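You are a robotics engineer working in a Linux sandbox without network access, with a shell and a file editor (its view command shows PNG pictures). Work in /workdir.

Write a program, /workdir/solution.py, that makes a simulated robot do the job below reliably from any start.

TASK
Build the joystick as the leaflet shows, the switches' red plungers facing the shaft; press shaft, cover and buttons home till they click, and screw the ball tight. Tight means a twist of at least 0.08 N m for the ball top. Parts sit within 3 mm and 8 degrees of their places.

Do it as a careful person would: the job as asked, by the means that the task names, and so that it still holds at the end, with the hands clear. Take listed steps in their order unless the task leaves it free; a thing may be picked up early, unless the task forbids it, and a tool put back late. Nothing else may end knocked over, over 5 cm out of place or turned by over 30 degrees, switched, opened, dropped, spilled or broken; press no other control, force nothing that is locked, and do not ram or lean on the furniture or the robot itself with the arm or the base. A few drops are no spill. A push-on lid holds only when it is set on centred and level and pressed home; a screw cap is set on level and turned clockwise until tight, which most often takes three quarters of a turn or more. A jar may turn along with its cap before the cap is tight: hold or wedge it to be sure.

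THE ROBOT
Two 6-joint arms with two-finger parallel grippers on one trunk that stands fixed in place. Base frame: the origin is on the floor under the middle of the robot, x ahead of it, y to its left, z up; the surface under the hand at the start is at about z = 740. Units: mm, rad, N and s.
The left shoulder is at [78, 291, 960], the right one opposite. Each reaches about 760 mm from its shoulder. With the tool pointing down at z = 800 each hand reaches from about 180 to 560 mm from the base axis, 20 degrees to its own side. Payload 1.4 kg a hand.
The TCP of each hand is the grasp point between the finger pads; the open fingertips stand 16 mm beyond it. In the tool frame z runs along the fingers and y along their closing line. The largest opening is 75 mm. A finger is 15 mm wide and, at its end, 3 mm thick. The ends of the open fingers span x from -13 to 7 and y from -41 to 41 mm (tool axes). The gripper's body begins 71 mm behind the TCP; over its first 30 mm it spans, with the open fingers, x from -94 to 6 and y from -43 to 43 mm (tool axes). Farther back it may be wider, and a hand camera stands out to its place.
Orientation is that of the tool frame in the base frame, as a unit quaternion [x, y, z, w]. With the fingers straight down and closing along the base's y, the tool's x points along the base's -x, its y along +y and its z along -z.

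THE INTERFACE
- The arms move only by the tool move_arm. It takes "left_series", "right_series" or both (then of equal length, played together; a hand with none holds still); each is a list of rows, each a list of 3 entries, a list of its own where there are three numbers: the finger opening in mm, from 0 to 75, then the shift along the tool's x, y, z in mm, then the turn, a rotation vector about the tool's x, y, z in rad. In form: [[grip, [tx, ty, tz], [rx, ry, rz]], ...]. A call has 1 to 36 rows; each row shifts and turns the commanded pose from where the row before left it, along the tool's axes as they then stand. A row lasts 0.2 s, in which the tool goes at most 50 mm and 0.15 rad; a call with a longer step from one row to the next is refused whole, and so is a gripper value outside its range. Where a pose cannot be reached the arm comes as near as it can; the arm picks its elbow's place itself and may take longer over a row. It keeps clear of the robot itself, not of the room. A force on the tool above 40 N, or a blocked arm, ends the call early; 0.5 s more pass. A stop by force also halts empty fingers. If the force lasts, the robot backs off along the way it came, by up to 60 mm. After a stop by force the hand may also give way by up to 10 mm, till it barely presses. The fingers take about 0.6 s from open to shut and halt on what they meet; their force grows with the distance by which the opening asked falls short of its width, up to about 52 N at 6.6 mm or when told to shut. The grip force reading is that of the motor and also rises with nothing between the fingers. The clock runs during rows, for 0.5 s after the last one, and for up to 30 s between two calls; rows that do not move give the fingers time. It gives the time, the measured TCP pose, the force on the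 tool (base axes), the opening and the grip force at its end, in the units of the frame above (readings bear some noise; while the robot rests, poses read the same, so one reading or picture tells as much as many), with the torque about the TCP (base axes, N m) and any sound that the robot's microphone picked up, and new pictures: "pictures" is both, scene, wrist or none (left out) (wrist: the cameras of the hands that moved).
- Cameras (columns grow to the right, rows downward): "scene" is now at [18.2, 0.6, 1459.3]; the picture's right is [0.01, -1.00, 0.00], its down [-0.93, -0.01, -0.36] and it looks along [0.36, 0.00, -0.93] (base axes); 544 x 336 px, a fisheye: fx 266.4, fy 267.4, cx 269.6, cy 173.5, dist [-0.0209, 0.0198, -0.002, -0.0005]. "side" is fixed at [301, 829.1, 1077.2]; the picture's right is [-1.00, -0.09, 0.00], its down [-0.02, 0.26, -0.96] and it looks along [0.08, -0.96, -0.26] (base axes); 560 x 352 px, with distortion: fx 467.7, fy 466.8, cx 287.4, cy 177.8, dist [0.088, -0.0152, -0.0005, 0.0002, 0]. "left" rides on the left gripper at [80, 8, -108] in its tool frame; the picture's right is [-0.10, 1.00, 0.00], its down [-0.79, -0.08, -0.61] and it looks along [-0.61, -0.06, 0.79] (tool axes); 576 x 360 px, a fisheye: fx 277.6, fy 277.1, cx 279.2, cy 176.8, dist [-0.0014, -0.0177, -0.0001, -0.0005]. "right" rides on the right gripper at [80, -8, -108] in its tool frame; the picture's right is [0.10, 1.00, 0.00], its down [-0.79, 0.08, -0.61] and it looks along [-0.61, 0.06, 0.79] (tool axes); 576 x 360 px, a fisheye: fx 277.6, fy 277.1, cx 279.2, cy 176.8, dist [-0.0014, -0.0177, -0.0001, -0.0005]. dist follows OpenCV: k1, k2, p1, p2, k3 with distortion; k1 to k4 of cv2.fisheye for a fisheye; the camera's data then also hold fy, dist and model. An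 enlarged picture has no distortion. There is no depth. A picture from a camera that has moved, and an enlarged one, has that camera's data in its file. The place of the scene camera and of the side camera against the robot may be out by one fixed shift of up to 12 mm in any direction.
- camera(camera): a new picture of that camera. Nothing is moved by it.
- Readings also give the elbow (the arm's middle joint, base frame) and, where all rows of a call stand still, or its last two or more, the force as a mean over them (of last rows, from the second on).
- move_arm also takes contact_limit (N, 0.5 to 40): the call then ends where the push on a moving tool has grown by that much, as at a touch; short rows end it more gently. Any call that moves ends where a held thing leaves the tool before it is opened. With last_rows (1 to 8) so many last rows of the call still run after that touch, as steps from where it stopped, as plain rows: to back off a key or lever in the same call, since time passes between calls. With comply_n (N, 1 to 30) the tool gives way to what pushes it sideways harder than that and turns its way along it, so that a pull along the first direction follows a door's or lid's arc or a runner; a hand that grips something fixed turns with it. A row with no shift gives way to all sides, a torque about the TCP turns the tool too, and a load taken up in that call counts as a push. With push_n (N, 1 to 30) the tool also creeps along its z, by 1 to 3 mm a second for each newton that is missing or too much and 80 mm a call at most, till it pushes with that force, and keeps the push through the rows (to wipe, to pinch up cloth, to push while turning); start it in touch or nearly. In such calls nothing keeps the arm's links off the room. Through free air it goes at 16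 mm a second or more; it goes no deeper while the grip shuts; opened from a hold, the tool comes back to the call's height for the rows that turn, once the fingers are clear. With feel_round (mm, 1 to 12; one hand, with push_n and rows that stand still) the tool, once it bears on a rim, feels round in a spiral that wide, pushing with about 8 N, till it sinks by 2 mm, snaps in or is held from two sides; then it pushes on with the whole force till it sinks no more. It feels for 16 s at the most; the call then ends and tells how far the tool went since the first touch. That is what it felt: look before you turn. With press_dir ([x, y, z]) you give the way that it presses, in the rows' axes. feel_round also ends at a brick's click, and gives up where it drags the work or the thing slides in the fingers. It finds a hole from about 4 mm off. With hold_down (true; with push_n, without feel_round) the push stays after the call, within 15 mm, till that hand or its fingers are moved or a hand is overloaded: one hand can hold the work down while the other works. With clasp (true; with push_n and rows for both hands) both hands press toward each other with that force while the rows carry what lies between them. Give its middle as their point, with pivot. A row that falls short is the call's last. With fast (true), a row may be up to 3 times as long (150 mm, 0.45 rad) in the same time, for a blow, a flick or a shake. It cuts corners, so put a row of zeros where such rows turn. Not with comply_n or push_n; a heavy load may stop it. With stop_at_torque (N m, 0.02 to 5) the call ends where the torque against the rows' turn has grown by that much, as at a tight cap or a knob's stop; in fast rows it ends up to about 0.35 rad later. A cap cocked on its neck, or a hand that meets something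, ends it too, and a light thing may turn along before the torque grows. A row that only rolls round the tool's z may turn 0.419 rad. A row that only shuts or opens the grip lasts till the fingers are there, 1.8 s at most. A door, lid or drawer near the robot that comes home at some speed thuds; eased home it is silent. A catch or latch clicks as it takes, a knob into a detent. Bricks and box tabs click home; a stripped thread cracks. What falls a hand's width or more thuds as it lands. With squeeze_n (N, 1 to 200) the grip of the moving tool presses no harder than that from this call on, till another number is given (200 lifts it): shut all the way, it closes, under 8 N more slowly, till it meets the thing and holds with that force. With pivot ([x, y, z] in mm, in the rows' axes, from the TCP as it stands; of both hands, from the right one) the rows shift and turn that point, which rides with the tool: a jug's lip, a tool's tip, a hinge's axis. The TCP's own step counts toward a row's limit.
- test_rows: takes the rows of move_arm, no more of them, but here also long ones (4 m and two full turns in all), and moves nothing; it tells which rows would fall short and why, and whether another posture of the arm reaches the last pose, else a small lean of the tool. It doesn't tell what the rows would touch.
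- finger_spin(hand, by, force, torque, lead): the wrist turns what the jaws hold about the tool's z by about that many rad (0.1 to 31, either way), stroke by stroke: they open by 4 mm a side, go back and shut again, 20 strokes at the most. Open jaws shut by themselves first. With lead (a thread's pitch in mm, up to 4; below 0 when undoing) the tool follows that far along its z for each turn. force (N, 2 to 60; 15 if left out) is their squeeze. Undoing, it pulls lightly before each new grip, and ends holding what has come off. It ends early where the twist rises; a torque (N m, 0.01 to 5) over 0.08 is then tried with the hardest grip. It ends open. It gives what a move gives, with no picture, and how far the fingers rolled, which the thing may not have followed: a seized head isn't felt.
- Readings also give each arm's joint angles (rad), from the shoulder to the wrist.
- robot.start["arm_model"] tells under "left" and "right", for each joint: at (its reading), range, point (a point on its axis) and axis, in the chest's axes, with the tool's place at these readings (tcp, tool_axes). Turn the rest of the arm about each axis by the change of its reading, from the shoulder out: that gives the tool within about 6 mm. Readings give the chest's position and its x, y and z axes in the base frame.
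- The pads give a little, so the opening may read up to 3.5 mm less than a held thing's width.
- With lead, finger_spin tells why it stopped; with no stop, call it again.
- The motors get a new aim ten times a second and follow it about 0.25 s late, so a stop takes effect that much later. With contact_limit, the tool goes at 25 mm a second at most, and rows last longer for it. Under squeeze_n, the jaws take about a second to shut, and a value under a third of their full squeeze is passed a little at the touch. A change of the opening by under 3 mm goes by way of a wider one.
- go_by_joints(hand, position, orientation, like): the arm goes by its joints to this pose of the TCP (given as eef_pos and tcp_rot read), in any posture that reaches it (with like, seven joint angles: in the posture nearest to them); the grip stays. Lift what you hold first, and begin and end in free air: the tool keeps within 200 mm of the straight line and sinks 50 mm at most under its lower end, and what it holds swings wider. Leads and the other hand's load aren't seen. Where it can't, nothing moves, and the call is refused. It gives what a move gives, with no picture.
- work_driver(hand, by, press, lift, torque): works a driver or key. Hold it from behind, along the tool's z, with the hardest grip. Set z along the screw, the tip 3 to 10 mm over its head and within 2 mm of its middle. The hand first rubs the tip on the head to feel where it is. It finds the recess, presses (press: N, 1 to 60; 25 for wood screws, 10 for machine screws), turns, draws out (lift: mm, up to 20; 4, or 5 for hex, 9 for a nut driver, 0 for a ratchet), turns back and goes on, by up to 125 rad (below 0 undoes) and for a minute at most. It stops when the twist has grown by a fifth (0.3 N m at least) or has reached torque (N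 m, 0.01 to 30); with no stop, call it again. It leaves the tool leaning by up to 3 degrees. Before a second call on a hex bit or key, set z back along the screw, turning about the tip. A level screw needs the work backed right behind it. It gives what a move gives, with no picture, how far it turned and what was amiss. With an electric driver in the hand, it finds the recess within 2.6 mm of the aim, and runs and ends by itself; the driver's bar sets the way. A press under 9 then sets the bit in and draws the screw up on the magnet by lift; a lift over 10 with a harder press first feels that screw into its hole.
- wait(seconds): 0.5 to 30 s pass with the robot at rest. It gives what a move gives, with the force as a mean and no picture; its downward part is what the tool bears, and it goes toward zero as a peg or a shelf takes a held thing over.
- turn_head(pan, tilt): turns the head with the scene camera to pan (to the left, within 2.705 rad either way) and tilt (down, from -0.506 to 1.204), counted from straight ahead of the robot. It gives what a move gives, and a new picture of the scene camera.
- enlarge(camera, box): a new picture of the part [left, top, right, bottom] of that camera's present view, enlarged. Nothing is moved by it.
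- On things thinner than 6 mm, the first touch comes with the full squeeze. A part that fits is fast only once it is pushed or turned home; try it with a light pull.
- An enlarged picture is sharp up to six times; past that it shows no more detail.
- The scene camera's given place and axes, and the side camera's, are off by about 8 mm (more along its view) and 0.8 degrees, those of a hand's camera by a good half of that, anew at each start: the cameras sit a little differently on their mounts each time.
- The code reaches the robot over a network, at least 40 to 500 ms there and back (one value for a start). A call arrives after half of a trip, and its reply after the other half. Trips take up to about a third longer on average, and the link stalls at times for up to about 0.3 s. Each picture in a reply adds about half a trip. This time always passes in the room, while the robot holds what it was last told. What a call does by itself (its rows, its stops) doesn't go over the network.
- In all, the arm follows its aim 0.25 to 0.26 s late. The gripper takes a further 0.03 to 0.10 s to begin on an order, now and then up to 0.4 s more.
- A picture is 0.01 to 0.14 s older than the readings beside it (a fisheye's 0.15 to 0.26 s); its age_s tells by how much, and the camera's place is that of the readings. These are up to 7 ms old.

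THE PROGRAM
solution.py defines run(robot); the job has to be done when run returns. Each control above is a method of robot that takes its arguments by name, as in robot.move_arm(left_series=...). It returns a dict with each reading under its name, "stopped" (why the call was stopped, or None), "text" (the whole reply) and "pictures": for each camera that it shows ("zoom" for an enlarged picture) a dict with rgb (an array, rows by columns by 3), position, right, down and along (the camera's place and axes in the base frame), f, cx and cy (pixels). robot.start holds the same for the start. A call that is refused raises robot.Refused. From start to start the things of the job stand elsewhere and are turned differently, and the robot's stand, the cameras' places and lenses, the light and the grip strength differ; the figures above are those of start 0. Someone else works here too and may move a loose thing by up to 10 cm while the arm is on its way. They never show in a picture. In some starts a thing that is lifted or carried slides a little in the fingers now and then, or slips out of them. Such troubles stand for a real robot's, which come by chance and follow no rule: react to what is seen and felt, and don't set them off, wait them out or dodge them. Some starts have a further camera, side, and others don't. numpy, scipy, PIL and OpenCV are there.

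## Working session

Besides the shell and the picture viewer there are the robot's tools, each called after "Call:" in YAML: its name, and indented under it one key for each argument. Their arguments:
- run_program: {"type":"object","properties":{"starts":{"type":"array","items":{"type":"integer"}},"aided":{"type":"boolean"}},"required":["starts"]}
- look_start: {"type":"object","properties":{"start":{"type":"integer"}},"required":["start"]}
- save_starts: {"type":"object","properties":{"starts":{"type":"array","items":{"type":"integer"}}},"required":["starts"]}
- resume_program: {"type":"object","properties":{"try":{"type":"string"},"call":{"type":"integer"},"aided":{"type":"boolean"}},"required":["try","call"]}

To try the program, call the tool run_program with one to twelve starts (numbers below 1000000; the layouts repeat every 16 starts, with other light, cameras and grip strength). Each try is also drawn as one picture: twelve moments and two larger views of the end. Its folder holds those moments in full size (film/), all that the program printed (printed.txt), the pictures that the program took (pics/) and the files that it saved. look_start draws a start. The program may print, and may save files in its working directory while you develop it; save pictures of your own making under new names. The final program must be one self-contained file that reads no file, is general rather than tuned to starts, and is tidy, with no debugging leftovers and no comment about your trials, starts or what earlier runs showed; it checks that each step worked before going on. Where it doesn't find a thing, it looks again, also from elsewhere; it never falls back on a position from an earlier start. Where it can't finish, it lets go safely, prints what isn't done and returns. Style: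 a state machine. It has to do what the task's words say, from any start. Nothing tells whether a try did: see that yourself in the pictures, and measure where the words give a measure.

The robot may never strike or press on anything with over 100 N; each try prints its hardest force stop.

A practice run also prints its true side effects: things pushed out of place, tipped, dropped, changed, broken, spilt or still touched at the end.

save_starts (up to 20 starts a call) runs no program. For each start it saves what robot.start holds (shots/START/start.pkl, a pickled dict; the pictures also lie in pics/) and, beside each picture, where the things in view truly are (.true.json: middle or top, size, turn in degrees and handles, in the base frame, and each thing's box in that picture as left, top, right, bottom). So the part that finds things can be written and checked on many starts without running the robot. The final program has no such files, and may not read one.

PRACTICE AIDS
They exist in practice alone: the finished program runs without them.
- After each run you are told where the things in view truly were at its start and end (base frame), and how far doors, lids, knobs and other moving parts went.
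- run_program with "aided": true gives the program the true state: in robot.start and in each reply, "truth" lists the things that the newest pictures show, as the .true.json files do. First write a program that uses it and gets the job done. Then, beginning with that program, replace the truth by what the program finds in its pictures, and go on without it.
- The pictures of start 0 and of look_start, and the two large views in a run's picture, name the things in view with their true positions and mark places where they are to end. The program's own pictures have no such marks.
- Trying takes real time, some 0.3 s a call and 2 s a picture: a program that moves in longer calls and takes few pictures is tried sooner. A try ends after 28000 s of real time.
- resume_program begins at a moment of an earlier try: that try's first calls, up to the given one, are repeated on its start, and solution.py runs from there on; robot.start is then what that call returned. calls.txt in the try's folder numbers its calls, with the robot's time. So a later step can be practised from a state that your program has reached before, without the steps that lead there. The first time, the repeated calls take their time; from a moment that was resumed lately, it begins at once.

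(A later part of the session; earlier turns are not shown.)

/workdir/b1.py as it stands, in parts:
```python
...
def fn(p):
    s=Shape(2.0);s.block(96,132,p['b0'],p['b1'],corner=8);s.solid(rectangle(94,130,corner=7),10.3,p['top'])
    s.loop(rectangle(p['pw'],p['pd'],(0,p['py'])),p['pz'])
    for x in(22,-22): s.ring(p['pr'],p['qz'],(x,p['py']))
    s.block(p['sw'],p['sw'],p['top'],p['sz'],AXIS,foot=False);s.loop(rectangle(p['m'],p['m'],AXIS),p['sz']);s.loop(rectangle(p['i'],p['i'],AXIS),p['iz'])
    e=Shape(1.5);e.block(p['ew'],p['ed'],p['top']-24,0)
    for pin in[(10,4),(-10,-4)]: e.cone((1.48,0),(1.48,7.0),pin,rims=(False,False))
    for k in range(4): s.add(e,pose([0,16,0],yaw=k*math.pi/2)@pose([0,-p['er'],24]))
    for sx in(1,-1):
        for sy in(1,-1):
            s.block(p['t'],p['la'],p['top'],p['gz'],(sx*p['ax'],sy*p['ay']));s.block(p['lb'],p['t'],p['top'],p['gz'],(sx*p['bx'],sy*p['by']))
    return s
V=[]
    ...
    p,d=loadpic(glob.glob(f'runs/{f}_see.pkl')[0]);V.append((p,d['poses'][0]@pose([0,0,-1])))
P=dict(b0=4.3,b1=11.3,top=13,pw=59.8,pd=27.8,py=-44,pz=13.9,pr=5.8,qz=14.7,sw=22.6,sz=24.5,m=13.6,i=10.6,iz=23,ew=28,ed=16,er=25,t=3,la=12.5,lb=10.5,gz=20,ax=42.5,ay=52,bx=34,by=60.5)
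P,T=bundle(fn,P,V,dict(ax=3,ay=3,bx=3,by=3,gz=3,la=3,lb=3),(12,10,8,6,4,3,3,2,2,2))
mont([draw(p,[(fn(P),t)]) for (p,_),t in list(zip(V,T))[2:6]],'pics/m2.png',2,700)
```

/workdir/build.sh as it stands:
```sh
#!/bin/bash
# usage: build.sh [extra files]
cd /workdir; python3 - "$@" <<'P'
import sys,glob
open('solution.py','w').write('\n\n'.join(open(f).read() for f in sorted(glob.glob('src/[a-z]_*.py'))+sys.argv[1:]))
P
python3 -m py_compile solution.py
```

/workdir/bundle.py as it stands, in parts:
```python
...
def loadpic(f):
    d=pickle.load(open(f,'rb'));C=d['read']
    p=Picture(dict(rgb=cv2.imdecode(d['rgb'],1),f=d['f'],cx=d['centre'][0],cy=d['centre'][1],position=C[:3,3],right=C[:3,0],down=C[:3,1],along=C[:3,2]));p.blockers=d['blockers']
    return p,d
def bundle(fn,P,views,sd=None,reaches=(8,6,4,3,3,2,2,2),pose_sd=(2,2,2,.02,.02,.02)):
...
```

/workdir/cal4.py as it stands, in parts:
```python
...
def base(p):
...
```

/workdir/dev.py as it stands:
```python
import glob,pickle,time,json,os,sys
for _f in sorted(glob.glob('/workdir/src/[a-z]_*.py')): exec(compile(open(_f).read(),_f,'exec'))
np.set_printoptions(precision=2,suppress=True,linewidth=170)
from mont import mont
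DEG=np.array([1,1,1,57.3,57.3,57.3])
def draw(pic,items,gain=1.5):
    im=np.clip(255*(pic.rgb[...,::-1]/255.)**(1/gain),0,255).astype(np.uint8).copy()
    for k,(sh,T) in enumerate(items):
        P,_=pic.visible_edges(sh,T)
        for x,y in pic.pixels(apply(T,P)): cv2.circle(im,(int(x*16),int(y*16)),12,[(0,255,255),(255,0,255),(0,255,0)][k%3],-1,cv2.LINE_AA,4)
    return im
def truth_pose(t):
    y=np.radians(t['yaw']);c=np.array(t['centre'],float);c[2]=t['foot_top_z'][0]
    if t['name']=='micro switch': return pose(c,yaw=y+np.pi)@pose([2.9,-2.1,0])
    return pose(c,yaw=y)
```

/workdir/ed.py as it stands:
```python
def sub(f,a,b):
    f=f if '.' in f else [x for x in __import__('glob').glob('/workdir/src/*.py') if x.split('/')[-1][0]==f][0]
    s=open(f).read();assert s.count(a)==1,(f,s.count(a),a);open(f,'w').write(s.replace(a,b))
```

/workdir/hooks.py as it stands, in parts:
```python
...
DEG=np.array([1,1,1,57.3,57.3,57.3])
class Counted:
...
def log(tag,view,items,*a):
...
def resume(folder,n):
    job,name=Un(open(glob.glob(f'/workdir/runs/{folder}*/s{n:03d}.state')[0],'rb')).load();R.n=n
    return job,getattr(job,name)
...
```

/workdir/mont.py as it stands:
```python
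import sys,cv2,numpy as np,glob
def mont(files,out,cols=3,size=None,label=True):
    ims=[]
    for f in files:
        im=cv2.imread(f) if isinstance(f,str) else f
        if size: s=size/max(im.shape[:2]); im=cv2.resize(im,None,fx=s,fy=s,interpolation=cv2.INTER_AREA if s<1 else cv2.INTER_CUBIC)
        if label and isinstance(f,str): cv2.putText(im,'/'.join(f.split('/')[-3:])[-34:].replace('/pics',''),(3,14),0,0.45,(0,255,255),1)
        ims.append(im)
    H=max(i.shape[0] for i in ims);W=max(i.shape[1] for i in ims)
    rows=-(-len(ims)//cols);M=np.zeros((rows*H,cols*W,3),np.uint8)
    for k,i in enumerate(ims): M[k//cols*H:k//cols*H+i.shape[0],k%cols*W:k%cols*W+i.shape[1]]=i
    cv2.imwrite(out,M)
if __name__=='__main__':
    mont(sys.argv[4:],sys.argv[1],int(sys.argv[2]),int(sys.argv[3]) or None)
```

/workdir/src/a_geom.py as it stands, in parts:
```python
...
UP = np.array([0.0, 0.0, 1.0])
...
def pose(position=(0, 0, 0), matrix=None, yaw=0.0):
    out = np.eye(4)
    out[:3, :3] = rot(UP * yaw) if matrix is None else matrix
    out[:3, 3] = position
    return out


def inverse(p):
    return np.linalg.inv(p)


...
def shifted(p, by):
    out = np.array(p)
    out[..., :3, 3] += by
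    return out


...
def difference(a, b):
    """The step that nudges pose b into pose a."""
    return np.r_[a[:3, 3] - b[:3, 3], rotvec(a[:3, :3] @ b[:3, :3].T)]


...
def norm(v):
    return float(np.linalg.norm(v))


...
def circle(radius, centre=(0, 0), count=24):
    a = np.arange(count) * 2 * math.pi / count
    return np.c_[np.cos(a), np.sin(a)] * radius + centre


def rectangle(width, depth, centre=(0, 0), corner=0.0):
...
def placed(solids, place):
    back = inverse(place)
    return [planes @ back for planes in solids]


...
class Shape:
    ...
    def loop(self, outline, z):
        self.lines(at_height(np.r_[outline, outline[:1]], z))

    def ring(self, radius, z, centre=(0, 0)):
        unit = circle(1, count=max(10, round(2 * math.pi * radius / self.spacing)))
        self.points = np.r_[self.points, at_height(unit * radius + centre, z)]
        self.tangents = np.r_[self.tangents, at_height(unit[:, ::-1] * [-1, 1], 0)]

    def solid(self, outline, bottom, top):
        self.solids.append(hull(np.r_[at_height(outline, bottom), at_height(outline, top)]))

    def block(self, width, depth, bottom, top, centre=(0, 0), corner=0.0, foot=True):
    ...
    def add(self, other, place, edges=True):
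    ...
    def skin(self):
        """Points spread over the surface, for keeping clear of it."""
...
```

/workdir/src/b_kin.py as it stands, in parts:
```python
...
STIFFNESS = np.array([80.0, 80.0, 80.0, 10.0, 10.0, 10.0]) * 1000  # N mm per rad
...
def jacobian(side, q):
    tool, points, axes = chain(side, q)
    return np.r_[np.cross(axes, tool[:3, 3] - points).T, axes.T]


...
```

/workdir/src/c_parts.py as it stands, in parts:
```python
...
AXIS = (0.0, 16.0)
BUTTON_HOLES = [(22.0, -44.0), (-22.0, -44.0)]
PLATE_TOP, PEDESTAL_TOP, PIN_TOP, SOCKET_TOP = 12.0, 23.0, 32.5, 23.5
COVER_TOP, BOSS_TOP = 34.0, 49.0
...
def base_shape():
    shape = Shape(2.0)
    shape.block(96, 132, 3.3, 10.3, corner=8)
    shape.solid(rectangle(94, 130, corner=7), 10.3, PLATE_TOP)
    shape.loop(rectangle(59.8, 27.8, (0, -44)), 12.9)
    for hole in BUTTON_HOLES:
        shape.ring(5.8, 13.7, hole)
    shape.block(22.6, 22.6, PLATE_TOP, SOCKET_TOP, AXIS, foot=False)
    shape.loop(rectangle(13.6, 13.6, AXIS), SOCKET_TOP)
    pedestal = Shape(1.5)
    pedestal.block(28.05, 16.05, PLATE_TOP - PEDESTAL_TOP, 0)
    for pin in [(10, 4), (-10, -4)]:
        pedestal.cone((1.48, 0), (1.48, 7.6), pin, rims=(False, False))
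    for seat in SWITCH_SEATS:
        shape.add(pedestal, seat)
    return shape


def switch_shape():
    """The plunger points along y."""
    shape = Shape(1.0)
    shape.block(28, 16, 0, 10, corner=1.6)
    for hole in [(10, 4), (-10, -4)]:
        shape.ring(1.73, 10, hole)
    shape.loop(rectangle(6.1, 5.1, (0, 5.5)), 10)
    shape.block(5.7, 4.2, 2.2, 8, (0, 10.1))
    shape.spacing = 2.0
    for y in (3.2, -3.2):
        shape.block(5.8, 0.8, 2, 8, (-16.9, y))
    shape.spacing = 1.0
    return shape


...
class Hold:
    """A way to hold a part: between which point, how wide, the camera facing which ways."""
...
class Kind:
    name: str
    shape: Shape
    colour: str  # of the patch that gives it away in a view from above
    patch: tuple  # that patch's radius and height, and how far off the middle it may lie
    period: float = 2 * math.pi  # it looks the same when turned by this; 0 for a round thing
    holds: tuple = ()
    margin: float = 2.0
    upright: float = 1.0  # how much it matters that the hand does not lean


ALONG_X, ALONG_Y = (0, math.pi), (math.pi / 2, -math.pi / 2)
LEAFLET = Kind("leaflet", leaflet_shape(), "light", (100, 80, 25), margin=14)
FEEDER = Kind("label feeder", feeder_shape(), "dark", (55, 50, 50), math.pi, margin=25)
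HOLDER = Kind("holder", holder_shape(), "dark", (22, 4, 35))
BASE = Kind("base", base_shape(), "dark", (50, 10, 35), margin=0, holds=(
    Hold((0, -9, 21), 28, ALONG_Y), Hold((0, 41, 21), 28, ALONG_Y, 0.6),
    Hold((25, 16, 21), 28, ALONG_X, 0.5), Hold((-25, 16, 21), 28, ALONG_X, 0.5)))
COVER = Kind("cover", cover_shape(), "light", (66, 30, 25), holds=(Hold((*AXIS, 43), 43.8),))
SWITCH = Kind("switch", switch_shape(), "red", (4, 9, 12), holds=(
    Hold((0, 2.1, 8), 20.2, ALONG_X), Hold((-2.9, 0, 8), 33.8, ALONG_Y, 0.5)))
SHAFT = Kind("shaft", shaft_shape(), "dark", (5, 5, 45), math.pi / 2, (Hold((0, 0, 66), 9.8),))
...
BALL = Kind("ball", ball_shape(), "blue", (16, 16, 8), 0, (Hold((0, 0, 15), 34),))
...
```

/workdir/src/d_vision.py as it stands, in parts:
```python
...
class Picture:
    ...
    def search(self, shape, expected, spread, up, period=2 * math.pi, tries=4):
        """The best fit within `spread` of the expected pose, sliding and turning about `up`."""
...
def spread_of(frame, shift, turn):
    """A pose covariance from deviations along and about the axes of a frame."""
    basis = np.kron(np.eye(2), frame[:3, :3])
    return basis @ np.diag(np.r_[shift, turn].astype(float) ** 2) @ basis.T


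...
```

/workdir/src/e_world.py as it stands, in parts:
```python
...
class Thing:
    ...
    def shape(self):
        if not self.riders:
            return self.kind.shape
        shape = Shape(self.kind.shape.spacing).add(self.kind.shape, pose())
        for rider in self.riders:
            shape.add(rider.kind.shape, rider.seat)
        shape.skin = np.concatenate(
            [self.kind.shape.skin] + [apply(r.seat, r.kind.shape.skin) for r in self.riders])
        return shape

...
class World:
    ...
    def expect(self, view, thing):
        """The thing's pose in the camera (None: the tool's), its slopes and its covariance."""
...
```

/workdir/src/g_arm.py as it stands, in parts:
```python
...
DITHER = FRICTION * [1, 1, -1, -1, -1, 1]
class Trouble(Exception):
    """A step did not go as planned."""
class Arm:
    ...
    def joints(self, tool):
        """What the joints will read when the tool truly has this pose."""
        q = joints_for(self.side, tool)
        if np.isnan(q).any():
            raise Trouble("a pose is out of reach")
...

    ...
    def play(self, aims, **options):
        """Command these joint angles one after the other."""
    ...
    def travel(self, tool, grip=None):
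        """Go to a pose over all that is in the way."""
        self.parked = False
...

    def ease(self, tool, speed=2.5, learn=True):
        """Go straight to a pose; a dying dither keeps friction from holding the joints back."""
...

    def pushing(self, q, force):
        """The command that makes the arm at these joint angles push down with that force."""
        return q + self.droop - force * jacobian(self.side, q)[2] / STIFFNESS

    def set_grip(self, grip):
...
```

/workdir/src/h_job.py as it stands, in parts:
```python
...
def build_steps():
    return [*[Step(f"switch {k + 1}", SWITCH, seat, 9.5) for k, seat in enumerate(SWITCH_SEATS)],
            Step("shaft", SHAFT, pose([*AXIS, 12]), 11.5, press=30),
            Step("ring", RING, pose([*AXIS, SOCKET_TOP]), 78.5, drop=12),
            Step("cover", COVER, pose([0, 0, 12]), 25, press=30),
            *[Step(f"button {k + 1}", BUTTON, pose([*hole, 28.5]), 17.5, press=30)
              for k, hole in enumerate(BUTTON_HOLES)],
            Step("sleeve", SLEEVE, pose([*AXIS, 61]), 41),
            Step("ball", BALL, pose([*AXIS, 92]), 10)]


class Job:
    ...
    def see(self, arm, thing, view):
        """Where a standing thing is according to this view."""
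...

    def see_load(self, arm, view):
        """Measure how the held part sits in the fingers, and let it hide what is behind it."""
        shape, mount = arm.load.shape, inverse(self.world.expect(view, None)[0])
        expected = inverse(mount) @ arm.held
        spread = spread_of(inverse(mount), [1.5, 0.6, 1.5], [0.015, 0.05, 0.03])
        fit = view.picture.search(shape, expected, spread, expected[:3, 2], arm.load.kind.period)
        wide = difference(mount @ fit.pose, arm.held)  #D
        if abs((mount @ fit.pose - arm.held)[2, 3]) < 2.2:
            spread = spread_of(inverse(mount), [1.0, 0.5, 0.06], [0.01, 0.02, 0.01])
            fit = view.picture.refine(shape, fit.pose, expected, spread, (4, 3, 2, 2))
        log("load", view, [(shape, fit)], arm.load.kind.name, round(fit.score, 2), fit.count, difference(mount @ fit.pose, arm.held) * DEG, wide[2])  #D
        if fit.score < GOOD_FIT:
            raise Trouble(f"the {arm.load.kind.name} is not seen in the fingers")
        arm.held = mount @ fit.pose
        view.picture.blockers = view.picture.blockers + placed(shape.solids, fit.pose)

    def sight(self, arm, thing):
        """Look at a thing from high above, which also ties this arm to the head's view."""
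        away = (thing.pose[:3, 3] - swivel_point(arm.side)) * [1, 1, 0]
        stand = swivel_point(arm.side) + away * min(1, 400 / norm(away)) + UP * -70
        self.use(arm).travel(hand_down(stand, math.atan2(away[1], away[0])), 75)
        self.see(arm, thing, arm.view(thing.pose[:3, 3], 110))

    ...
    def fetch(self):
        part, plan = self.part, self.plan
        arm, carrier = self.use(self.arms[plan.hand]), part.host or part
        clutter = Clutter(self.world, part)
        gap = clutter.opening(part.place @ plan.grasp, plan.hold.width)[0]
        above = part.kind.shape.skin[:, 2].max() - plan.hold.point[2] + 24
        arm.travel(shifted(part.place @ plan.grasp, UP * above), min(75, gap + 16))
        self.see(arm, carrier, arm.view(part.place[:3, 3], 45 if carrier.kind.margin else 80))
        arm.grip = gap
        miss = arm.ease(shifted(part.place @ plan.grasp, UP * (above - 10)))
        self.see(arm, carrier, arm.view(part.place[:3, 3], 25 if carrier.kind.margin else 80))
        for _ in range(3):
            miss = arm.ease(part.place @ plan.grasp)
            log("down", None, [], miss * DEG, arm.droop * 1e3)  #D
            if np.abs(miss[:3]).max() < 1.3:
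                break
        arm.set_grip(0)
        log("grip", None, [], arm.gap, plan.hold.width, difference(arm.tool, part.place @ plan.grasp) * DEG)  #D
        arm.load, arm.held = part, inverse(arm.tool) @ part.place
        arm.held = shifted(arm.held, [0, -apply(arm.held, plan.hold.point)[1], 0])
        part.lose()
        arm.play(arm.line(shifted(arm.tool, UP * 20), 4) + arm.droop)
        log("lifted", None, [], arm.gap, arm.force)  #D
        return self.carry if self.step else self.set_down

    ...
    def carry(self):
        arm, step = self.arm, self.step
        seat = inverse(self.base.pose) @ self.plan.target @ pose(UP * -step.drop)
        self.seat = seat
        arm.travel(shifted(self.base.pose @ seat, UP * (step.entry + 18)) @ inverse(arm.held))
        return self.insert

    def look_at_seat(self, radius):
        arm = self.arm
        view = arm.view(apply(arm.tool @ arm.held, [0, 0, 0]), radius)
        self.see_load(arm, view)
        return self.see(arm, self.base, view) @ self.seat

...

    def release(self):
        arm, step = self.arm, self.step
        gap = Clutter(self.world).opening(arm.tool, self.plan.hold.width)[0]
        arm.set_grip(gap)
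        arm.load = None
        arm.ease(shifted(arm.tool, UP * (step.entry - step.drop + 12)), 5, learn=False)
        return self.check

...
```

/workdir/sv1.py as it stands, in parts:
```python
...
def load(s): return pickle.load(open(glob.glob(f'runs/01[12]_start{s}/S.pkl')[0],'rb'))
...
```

View /workdir/pics/m2.png

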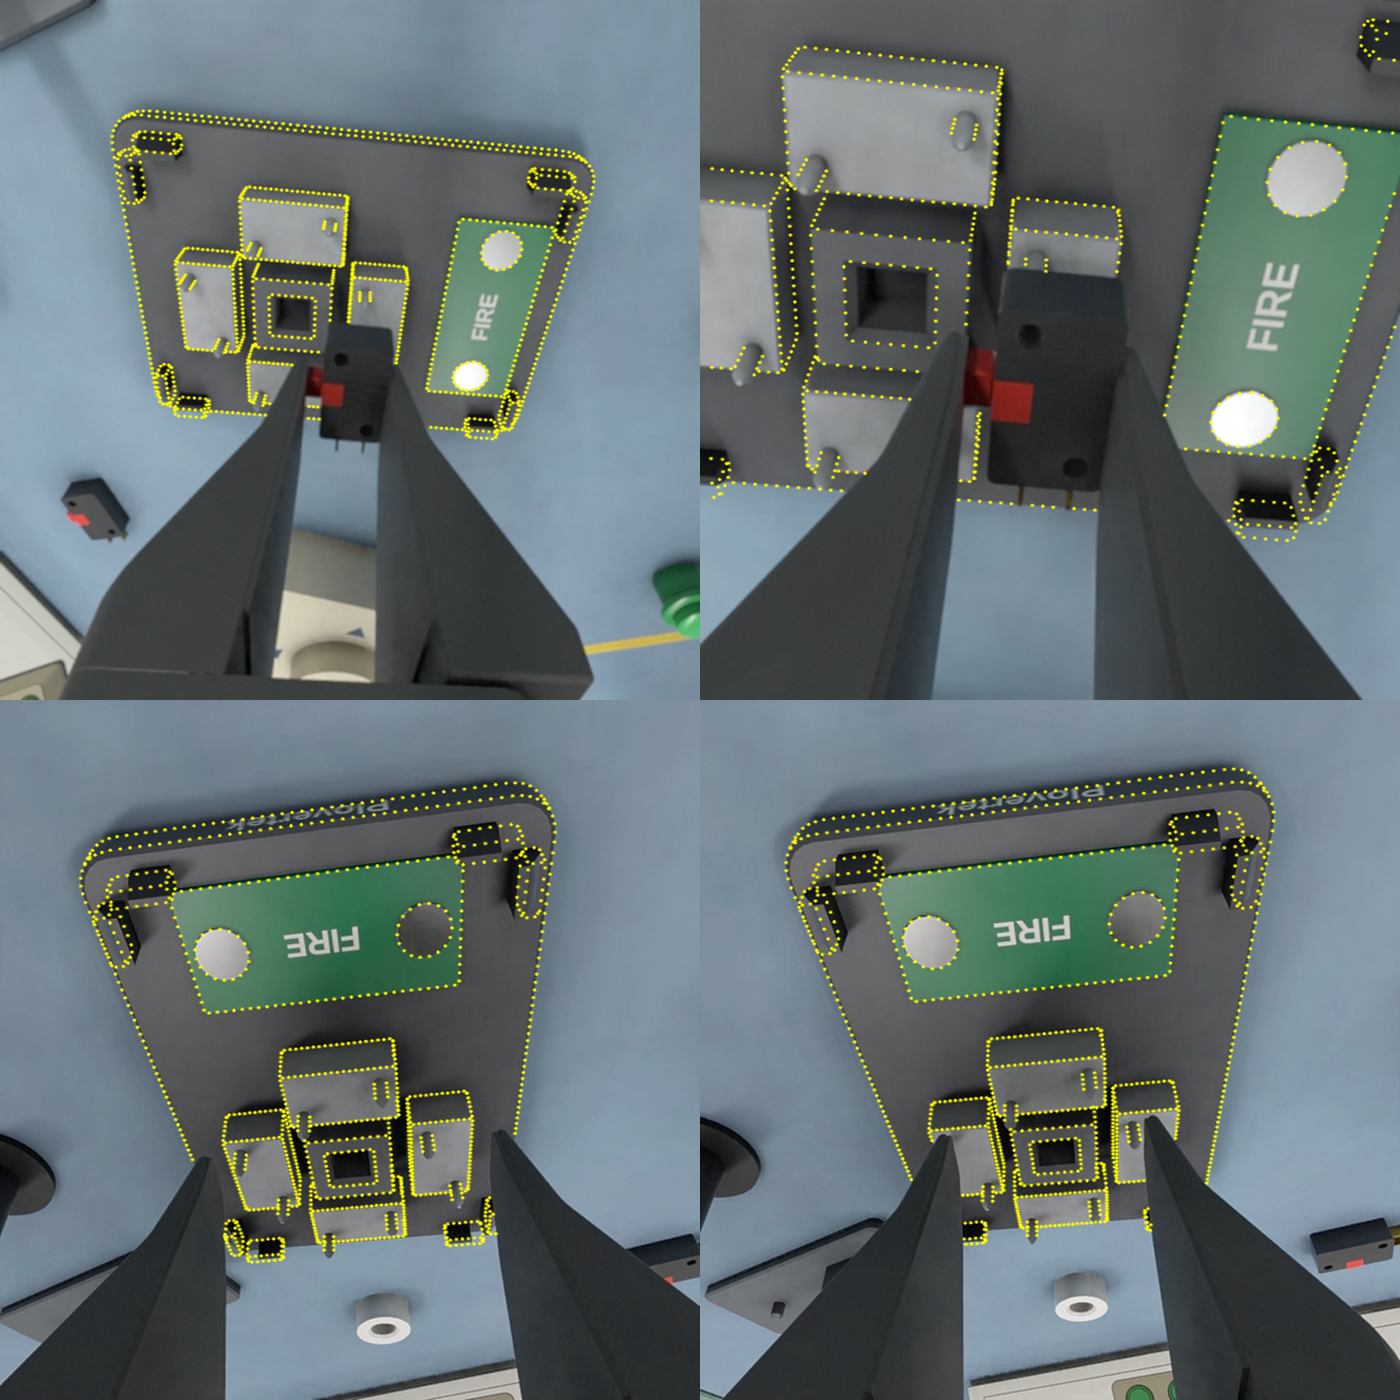

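```bash
cd /workdir && python3 - <<'E'
s=open('b1.py').read()
a=s.index("    for sx in(1,-1):");b=s.index("    return s")
s=s[:a]+s[b:]
s=s.replace("s.block(96,132,p['b0'],p['b1'],corner=8);s.solid(rectangle(94,130,corner=7),10.3,p['top'])","s.block(p['W'],p['D'],p['b0'],p['top'],corner=p['c'])")
s=s.replace("b0=4.3,b1=11.3,top=13,","W=95.8,D=131.8,c=8,b0=4.3,top=13.4,").replace(",t=3,la=12.5,lb=10.5,gz=20,ax=42.5,ay=52,bx=34,by=60.5","").replace("i=10.6,iz=23","i=10.7,iz=22.6")
s=s.replace("s.loop(rectangle(p['i'],p['i'],AXIS),p['iz'])","pass")
s=s.replace("[2:6]],'pics/m2.png',2,700)","[3:5]],'pics/m2.png',2,800)")
open('b1.py','w').write(s)
E
export OMP_NUM_THREADS=1; python3 b1.py
```

```text
W=94.78±0.11 D=130.62±0.16 c=6.13±0.10 b0=2.22±0.12 top=13.03±0.05 pw=59.74±0.08 pd=27.75±0.04 py=-44.08±0.06 pz=13.93±0.06 pr=5.81±0.02 qz=14.73±0.08 sw=22.74±0.05 sz=24.40±0.05 m=13.55±0.06 i=10.70±1.00 iz=22.60±1.00 ew=28.09±0.04 ed=16.04±0.03 er=25.05±0.03
[0.85 0.85 0.91 0.81 0.91 0.89 0.92]
```

View /workdir/pics/m2.png

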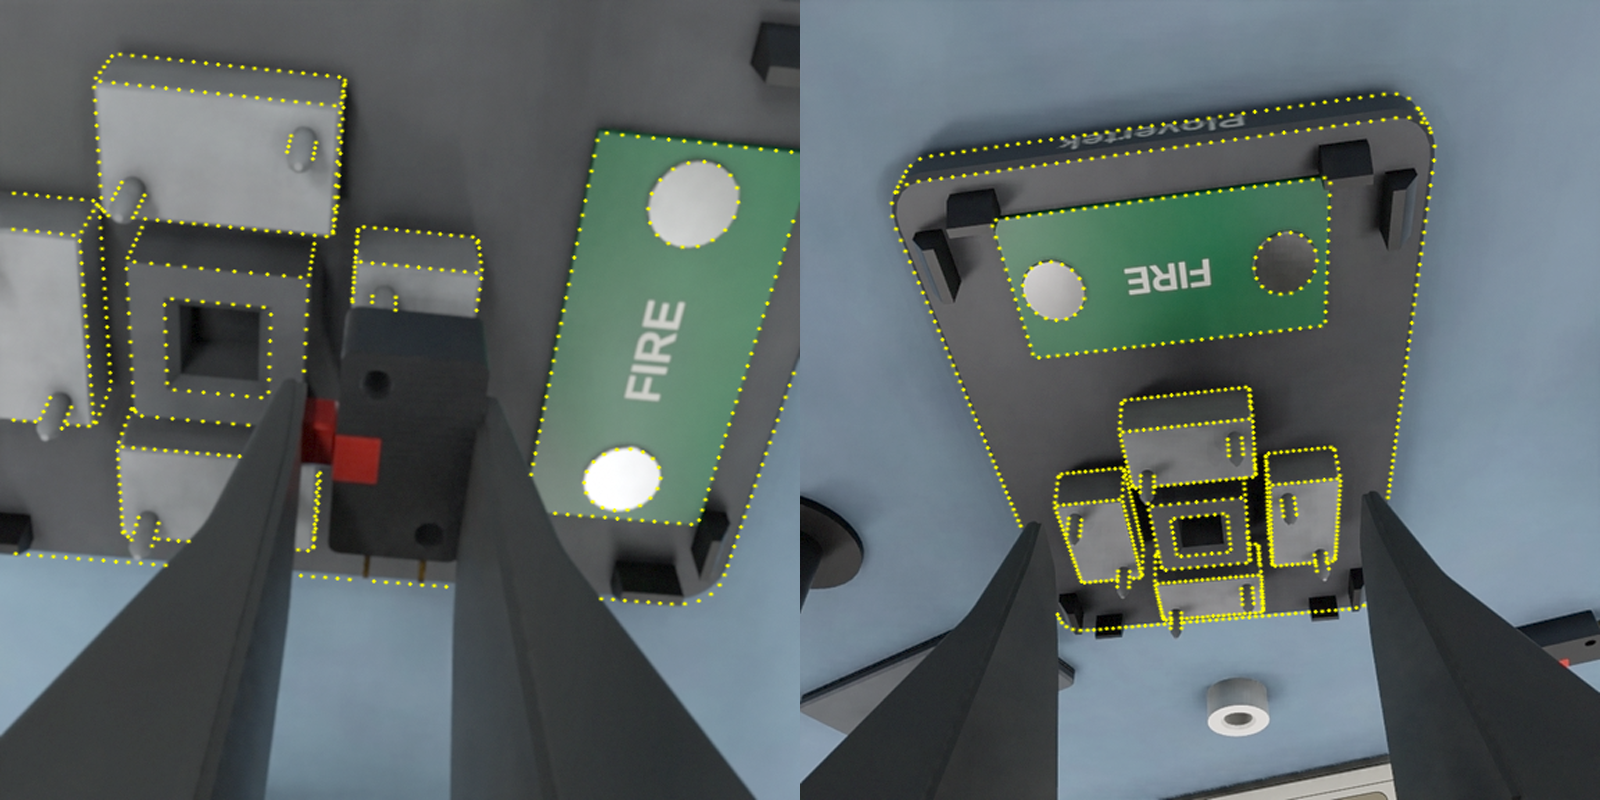

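```bash
cd /workdir && cat > b2.py <<'E'
from bundle import *
def fn(p):
    s=Shape(1.0);s.block(p['w'],p['d'],p['b'],10,corner=p['c'])
    for h in[(10,4),(-10,-4)]: s.ring(p['r'],10,h)
    s.loop(rectangle(p['mw'],p['md'],(0,p['my'])),p['mz']);s.block(p['pw'],p['pd'],p['p0'],p['p1'],(0,8+p['pd']/2));s.spacing=2
    for y in(p['ty'],-p['ty']): s.block(p['tl'],0.8,p['t0'],p['t1'],(-14-p['tl']/2,y))
    return s
V=[]
for f in glob.glob('runs/0[12][067]*/v*_see.pkl'):
    p,d=loadpic(f)
    if d['a'][0]=='switch' and d['a'][1]>0.6: V.append((p,d['poses'][0]))
P=dict(w=28.1,d=16.1,b=0.1,c=1.6,r=1.73,mw=6.1,md=5.1,my=5.5,mz=10.1,pw=5.7,pd=4.2,p0=2.2,p1=8,ty=3.6,tl=5.8,t0=2.6,t1=7.4)
P,T=bundle(fn,P,V,dict(w=0.05))
mont([draw(p,[(fn(P),t)]) for (p,_),t in list(zip(V,T))[:3]],'pics/m2.png',3,500)
E
export OMP_NUM_THREADS=1; python3 b2.py
```

```text
w=28.02±0.02 d=16.01±0.02 b=-0.13±0.05 c=1.56±0.03 r=1.79±0.01 mw=6.12±0.02 md=5.06±0.02 my=5.47±0.01 mz=10.09±0.03 pw=5.98±0.03 pd=4.26±0.03 p0=2.70±0.07 p1=7.65±0.05 ty=3.87±0.02 tl=5.98±0.03 t0=2.37±0.14 t1=7.23±0.07
[0.88 0.83 0.89 0.83 0.87 0.89 0.8  0.8  0.95 0.82 0.85 0.8  0.86 0.91]
```

```bash
cd /workdir && python3 - <<'E'
from ed import sub
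sub('c','= 12.0, 23.0, 32.5, 23.5','= 13.0, 24.0, 33.0, 24.4')
sub('c','''    shape.block(96, 132, 3.3, 10.3, corner=8)
    shape.solid(rectangle(94, 130, corner=7), 10.3, PLATE_TOP)
    shape.loop(rectangle(59.8, 27.8, (0, -44)), 12.9)
''','''    shape.block(94.8, 130.6, 2.2, PLATE_TOP, corner=6.5)
    shape.loop(rectangle(59.75, 27.75, (0, -44)), 13.9)
''')
sub('c','shape.ring(5.8, 13.7, hole)','shape.ring(5.8, 14.7, hole)')
sub('c','shape.block(22.6, 22.6,','shape.block(22.7, 22.7,')
sub('c','(1.48, 7.6), pin','(1.48, 7.0), pin')
sub('c','shape.ring(1.73, 10, hole)','shape.ring(1.79, 10, hole)')
sub('c','''    shape.block(5.7, 4.2, 2.2, 8, (0, 10.1))
    shape.spacing = 2.0
    for y in (3.2, -3.2):
        shape.block(5.8, 0.8, 2, 8, (-16.9, y))''','''    shape.block(6, 4.25, 2.6, 7.6, (0, 10.12))
    shape.spacing = 2.0
    for y in (3.9, -3.9):
        shape.block(6, 0.8, 2.5, 7.4, (-17, y))''')
sub('c','Hold((0, -9, 21), 28, ALONG_Y), Hold((0, 41, 21), 28, ALONG_Y, 0.6),\n    Hold((25, 16, 21), 28, ALONG_X, 0.5), Hold((-25, 16, 21), 28, ALONG_X, 0.5)','Hold((0, -9, 21), 28, ALONG_Y), Hold((25, 16, 21), 28, ALONG_X, 1),\n    Hold((-25, 16, 21), 28, ALONG_X, 1)')
sub('e','shape.add(rider.kind.shape, rider.seat)','shape.add(rider.kind.shape, rider.seat, edges=rider.kind in (COVER, SHAFT))')
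sub('h','pose([*AXIS, 12]), 11.5','pose([*AXIS, 13]), 11.5')
sub('h','pose([0, 0, 12]), 25','pose([0, 0, 13]), 25')
sub('h','28.5]','29.5]');sub('h','61]','62]');sub('h','92]','93]')
E
cat >> hooks.py <<'E'
def reseat(job):
    for st,new in zip(job.steps,build_steps()):
        st.seat,st.entry,st.drop,st.press=new.seat,new.entry,new.drop,new.press
        if st.part and st.kind is SWITCH: st.part.seat=new.seat
E
cat > go.py <<'E'
def run(robot):
    global R
    R=Counted(robot);job,st=resume('020',115);reseat(job);job.base.pose[2,3]-=1;job.seat=job.step.seat;job.run(st)
E
./build.sh hooks.py go.py
```

```text
(no output)
```

Call:
resume_program:
  try: "020_start0"
  call: 115
  aided: true

```text
start 0: the program crashed; ended at 326 s after 22 calls; force stops 0; side effects: js shaft is still touched; picture: runs/021_start0/film.png
truly, at the start (base frame, mm): joystick base middle [356.0, 22.0, 756.0], turned -113.0 degrees; micro switch middle [246.0, -57.0, 745.0], turned 68.0 degrees; micro switch middle [225.0, -131.0, 745.0], turned 61.0 degrees; micro switch middle [498.0, 88.0, 745.0], turned 84.0 degrees; micro switch middle [212.0, 12.0, 745.0], turned -93.0 degrees; actuator ring middle [476.0, -25.0, 746.0], turned -29.0 degrees; dust sleeve middle [334.0, -97.0, 756.0], turned -6.0 degrees; steel shaft middle [411.0, -91.0, 791.0], turned -89.0 degrees; joystick cover middle [430.0, 205.0, 764.0], turned 142.0 degrees; fire button middle [231.0, 74.0, 754.0], turned -118.0 degrees; fire button middle [248.0, 221.0, 754.0], turned -172.0 degrees; ball top middle [296.0, -184.0, 757.0], turned 57.0 degrees; parts holder middle [412.0, -118.0, 748.0], turned -89.0 degrees; address label middle [463.0, 385.0, 815.0], turned -90.0 degrees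; label feeder middle [507.0, 385.0, 777.0], turned -90.0 degrees; leaflet middle [657.0, 70.0, 873.0], turned -96.0 degrees
truly, at the end (base frame, mm): joystick base middle [356.0, 22.0, 756.0], turned -113.0 degrees; micro switch middle [390.0, 4.0, 769.0], turned -115.0 degrees; micro switch middle [351.0, 28.0, 769.0], turned 67.0 degrees; micro switch middle [360.0, -4.0, 769.0], turned 157.0 degrees; micro switch middle [381.0, 61.0, 762.0], turned -14.0 degrees; actuator ring middle [476.0, -25.0, 746.0], turned -29.0 degrees; dust sleeve middle [334.0, -97.0, 756.0], turned -6.0 degrees; steel shaft middle [374.0, 19.0, 815.0], turned -110.0 degrees; joystick cover middle [430.0, 205.0, 764.0], turned 142.0 degrees; fire button middle [231.0, 74.0, 754.0], turned -118.0 degrees; fire button middle [248.0, 221.0, 754.0], turned -172.0 degrees; ball top middle [296.0, -184.0, 757.0], turned 57.0 degrees; parts holder middle [412.0, -118.0, 748.0], turned -89.0 degrees; brown mailer right inner wall middle [324.0, 506.0, 741.0], turned to 0.0 degrees (shut 90.0, open 0.0); brown mailer right wall top middle [324.0, 535.0, 741.0], turned to 0.0 degrees (shut 90.0, open 0.0); brown mailer right front ear middle [247.0, 573.0, 741.0], turned to -0.0 degrees (shut 90.0, open 0.0)
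truly, parts that move: brown mailer right inner wall turns from 90 (shut) to 0 (open) degrees: 0 at the start, 0 to 0 on the way, 0 at the end; brown mailer right wall top turns from 90 (shut) to 0 (open) degrees: 0 at the start, 0 to 0 on the way, 0 at the end; brown mailer right front ear turns from 90 (shut) to 0 (open) degrees: -0 at the start, -0 to -0 on the way, -0 at the end; brown mailer right outer wall turns from 90 (shut) to 0 (open) degrees: -0 at the start, -0 to -0 on the way, -0 at the end
0.1] [-0.8  7.7 -4.3  2.7 -0.2  5.6]
119 sunk [-2.1  1.3 11.9 -0.1  0.3  0. ] [-1.7  1.7  5.5] 
120 load switch 0.71 225 [ 0.2  0.2  0.  -0.5  0.2 -0.4] 0.79
120 see base 0.79 326 [ 0.9 -0.5 -0.9  0.2 -0.1  0.4]
120 seen [-2.8  1.7  9.5  0.4  0.3  0.5]
== press call 120 clock 284 real 212
121 press 5 [-3.1  1.7  9.6  0.2  0.5  0.6] [ 3.8 -3.7  7.5]
== release call 122 clock 290 real 225
== check call 124 clock 294 real 231
125 see base 0.69 338 [ 0.8 -0.1 -0.1 -0.   0.1  0.2]
125 check switch 4 0.64 [ 0.1 -0.2 -9.5 -1.1  0.2  0.3]
   T [('joystick base', [356.0, 22.0, 756.0], -113.0, 0, [740.0, 773.0]), ('micro switch', [390.0, 4.0, 769.0], -115.0, 0, [764.0, 774.0]), ('micro switch', [351.0, 28.0, 769.0], 67.0, 0, [764.0, 774.0]), ('micro switch', [360.0, -4.0, 769.0], 157.0, 0, [764.0, 774.0]), ('micro switch', [381.0, 61.0, 762.0], -14.0, 90, [752.0, 772.0])]
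== choose call 125 clock 294 real 235
125 plan shaft right (0, 0, 66) 0.0 0.95 [412.9 -86.2 746.1]
== fetch call 125 clock 294 real 237
128 see holder 0.89 314 [ 1.4 -3.2 -1.  -0.5  0.1 -0.3]
130 see holder 0.83 287 [ 0.3 -0.4 -1.  -0.1  0.1  0. ]
131 down [ 1.5  0.8  1.4  0.1 -0.4 -0. ] [-0.2  6.4 -4.1  0.1  0.4  2.7]
132 down [-1.5 -0.4 -1.9 -0.1  0.3  0.3] [-0.7  5.3 -6.5  0.7 -0.1  0.8]
133 down [-1.3 -0.9 -1.5 -0.2  0.3 -0.1] [-0.6  3.9 -7.8 -0.   0.2  1.4]
134 grip 8.8 9.8 [-1.5 -0.5 -1.5 -0.3  0.3 -0. ]
135 lifted 8.8 [-0.2 -0.5 -3.6]
== carry call 135 clock 323 real 271
== insert call 136 clock 326 real 275
137 load shaft 0.42 151 [ 2.7 -0.4  0.   0.1 -1.1  0. ] 1.05
Traceback (most recent call last):
  File "solution.py", line 1620, in run
    R=Counted(robot);job,st=resume('020',115);reseat(job);job.base.pose[2,3]-=1;job.seat=job.step.seat;job.run(st)
                                                                                                       ~~~~~~~^^^^
  File "solution.py", line 1364, in run
    state = state()
  File "solution.py", line 1508, in insert
    seat = self.look_at_seat(70)
  File "solution.py", line 1503, in look_at_seat
    self.see_load(arm, view)
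    ~~~~~~~~~~~~~^^^^^^^^^^^
  File "solution.py", line 1406, in see_load
    raise Trouble(f"the {arm.load.kind.name} is not seen in the fingers")
<run_path>.Trouble: the shaft is not seen in the fingers
```

```bash
cd /workdir && head -8 runs/021*/printed.txt | cut -c1-150; python3 mont.py pics/m2.png 3 600 runs/021*/v{118_see,118_load,120_load,130_see,137_load,125_check}.jpg
```

```text
== insert call 115 clock 0 real 183
116 load switch 0.87 239 [-0.4  0.   0.  -0.   0.7 -0.1] 1.22
116 see base 0.76 614 [ 0.3 -0.1 -1.1  0.2  0.   0.4]
118 load switch 0.77 243 [-0.3  0.1  0.  -0.3 -0.3  0. ] 0.43
118 see base 0.76 326 [ 0.5 -0.2 -0.2  0.2 -0.1  0.5]
118 hover [-0.6 -0.2 14.6 -0.1 -0.5  0.1] [-0.8  7.7 -4.3  2.7 -0.2  5.6]
119 sunk [-2.1  1.3 11.9 -0.1  0.3  0. ] [-1.7  1.7  5.5] 
120 load switch 0.71 225 [ 0.2  0.2  0.  -0.5  0.2 -0.4] 0.79
```

View /workdir/pics/m2.png

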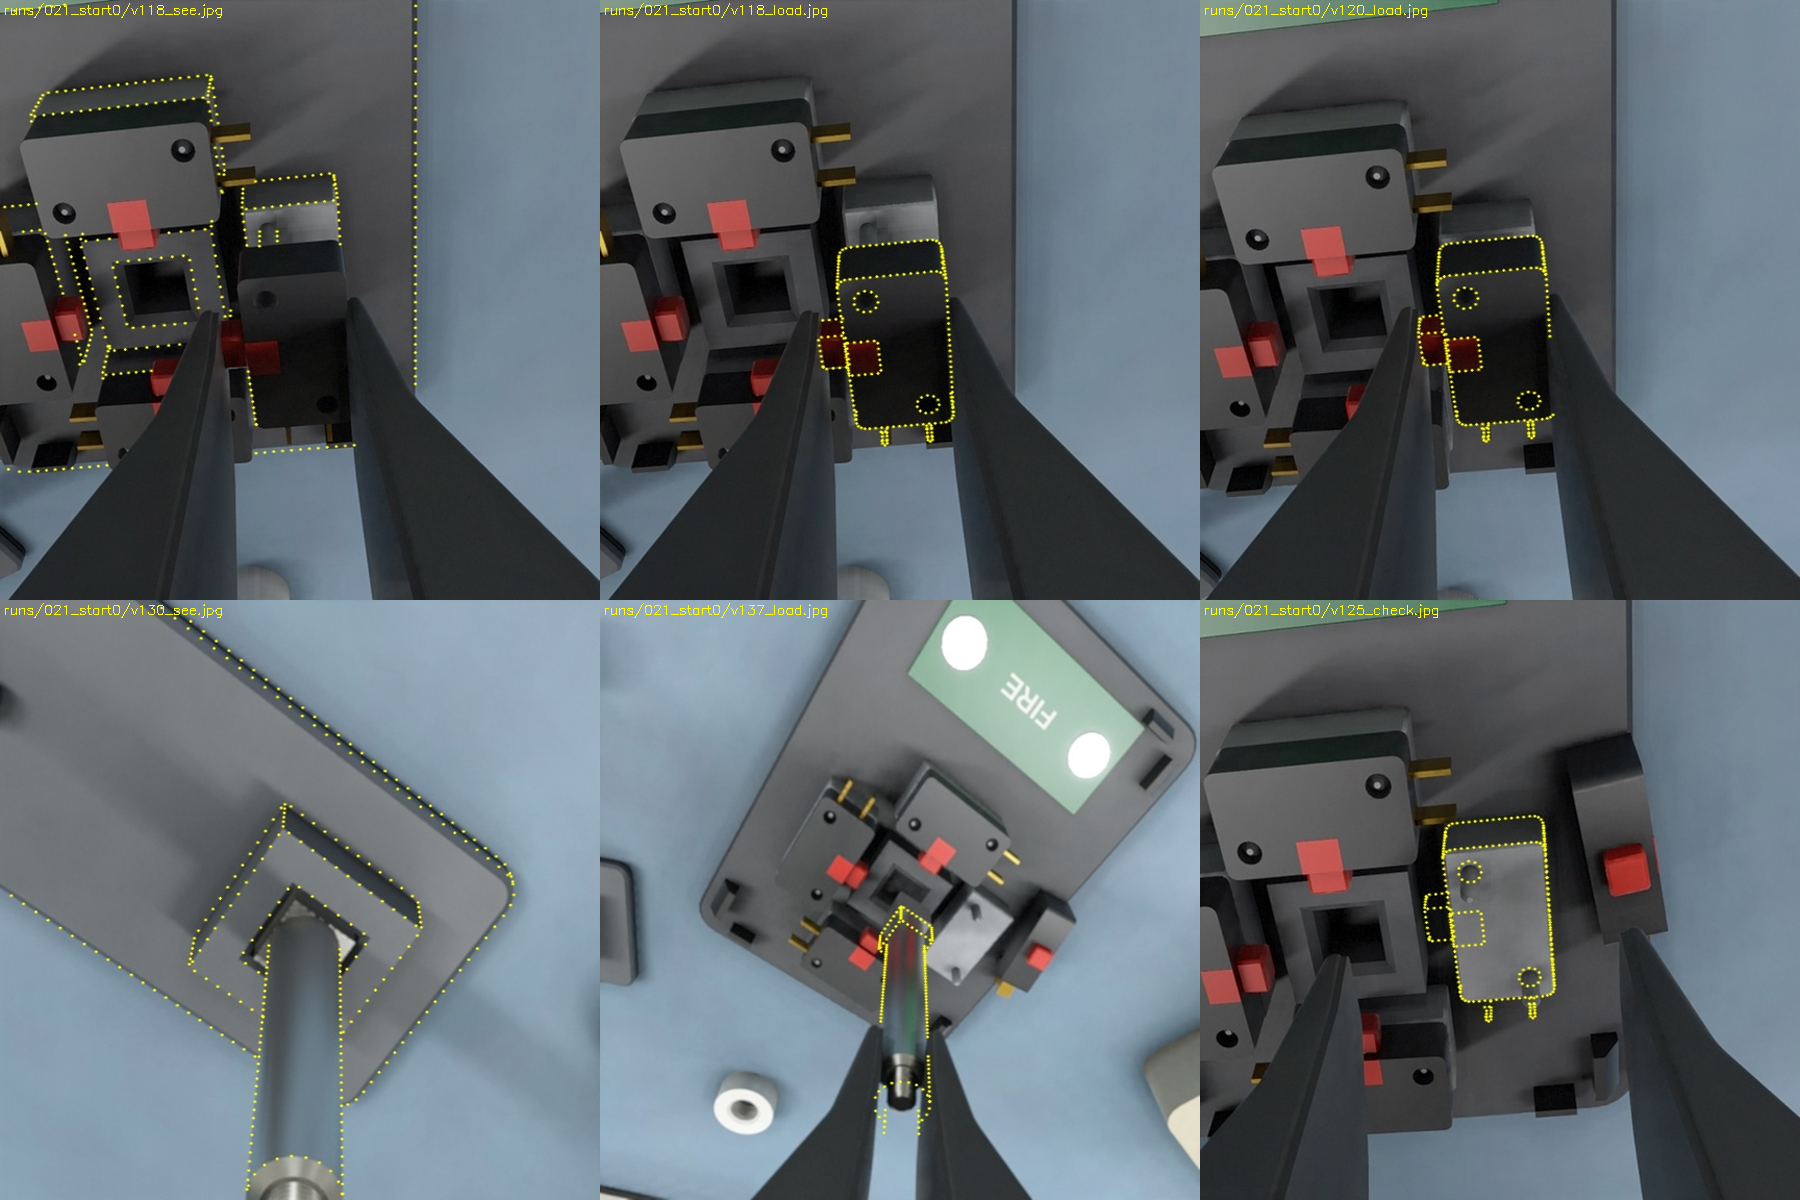

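```bash
cd /workdir && python3 - <<'E'
from ed import sub
s=open('src/h_job.py').read()
a=s.index('    def see_load(');b=s.index('    def sight(')
s=s[:a]+'''    def see_load(self, arm, view):
        """Measure how the held part sits in the fingers, and let it hide what is behind it."""
        kind, picture = arm.load.kind, view.picture
        tool = self.world.expect(view, None)[0]
        expected = tool @ arm.held
        fit, slid = (picture.search(kind.shape, expected, spread_of(tool, shift, turn), expected[:3, 2], kind.period, 6)
                     for shift, turn in (([1.2, 0.5, 0.06], [0.01, 0.02, 0.015]),
                                         ([3, 0.5, 5], [0.01, 0.1, 0.03])))
        step = difference(inverse(tool) @ slid.pose, arm.held)
        scores = fit.score, slid.score  #D
        if slid.score > fit.score + 0.04 and (abs(step[2]) > 2.2 or abs(step[4]) > 0.05):
            fit = slid
        log("load", view, [(kind.shape, fit)], kind.name, *scores, fit.count, difference(inverse(tool) @ fit.pose, arm.held) * DEG, step * DEG)  #D
        if fit.score < 0.45:
            raise Trouble(f"the {kind.name} is not seen in the fingers")
        arm.held = inverse(tool) @ fit.pose
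        picture.blockers = picture.blockers + placed(kind.shape.solids, fit.pose)

'''+s[b:]
a=s.index('    def look_at_seat(');b=s.index('    def release(')
s=s[:a]+'''    def look_at_seat(self):
        """Measure the held part and its seat in one picture."""
        arm = self.arm
        middle = arm.tool @ arm.held @ [0, 0, arm.load.kind.height / 3, 1]
        view = arm.view(middle[:3], 95 if arm.load.kind is COVER else 60)
        self.see_load(arm, view)
        self.goal = self.see(arm, self.base, view) @ self.seat

    def miss(self):
        return difference(self.arm.tool @ self.arm.held, self.goal)

    def above_seat(self, height, aside=(0, 0)):
        """The tool's pose that has the held part so high above its seat."""
        return shifted(self.goal, [*aside, height]) @ inverse(self.arm.held)

    def align(self):
        arm, entry = self.arm, self.step.entry
        self.look_at_seat()
        for _ in range(3):
            arm.ease(self.above_seat(entry + 5))
            self.look_at_seat()
            log("hover", None, [], self.miss() * DEG, arm.droop * 1e3)  #D
            if norm(self.miss()[:2]) < 1.3:
                break
        return self.insert

    def insert(self):
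        arm, step = self.arm, self.step
        for aside in [(0, 0), (0, 0), *circle(1.2, count=5)]:
            arm.ease(self.above_seat(step.entry - 3, aside), 1.5, learn=False)
            arm.push(self.above_seat(step.entry - 3, aside), 2.5)
            log("peck", None, [], self.miss() * DEG, arm.force)  #D
            if self.miss()[2] < step.entry - 2.2:
                return self.lower
            arm.ease(self.above_seat(step.entry + 4, aside))
            self.look_at_seat()
        raise Trouble(f"the {step.name} does not go in")

    def lower(self):
        arm, step = self.arm, self.step
        arm.ease(self.above_seat(step.drop), 2.0, learn=False)
        log("lowered", None, [], self.miss() * DEG, arm.force)  #D
        if not step.drop:
            arm.push(self.above_seat(0), 4)
        self.look_at_seat()
        log("seen", None, [], self.miss() * DEG, arm.force)  #D
        return self.screw if step.kind is BALL else self.press if step.press else self.release

    def screw(self):
        return None

    def press(self):
        arm, step = self.arm, self.step
        tool = arm.tool
        for force in (10, 16, 22, 28, 33):
            arm.push(tool, force)
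            log("press", None, [], force, self.miss() * DEG, arm.force)  #D
            if "click" in arm.reply["text"]:
                break
        arm.push(arm.tool, 1)
        self.look_at_seat()
        log("seen", None, [], self.miss() * DEG, arm.force)  #D
        return self.release

'''+s[b:]
s=s.replace('''        arm.travel(shifted(self.base.pose @ seat, UP * (step.entry + 18)) @ inverse(arm.held))
        return self.insert''','''        arm.travel(shifted(self.base.pose @ seat, UP * (step.entry + 18)) @ inverse(arm.held))
        return self.align''')
open('src/h_job.py','w').write(s)
sub('g','''    def pushing(self, q, force):
        """The command that makes the arm at these joint angles push down with that force."""
        return q + self.droop - force * jacobian(self.side, q)[2] / STIFFNESS
''','''    def push(self, tool, force):
        """Push straight down with a force, the tool being at about this pose."""
        q = self.joints(tool)
        aim = q + self.droop - force * jacobian(self.side, q)[2] / STIFFNESS
        self.play([*np.linspace(self.aim, aim, 4)[1:],
                   *[aim + DITHER * size for size in (1.6, -1.6, 1.4, -1.2, 0.8, 0)]])
''')
sub('c','''    upright: float = 1.0  # how much it matters that the hand does not lean
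''','''    upright: float = 1.0  # how much it matters that the hand does not lean

    @property
    def height(self):
        return self.shape.skin[:, 2].max()
''')
sub('h','part.kind.shape.skin[:, 2].max() - plan','part.kind.height - plan')
E
cat > go.py <<'E'
def run(robot):
    global R
    R=Counted(robot);job,st=resume('020',115);reseat(job);job.base.pose[2,3]-=1;job.seat=job.step.seat;job.run(job.align)
E
./build.sh hooks.py go.py
```

```text
(no output)
```

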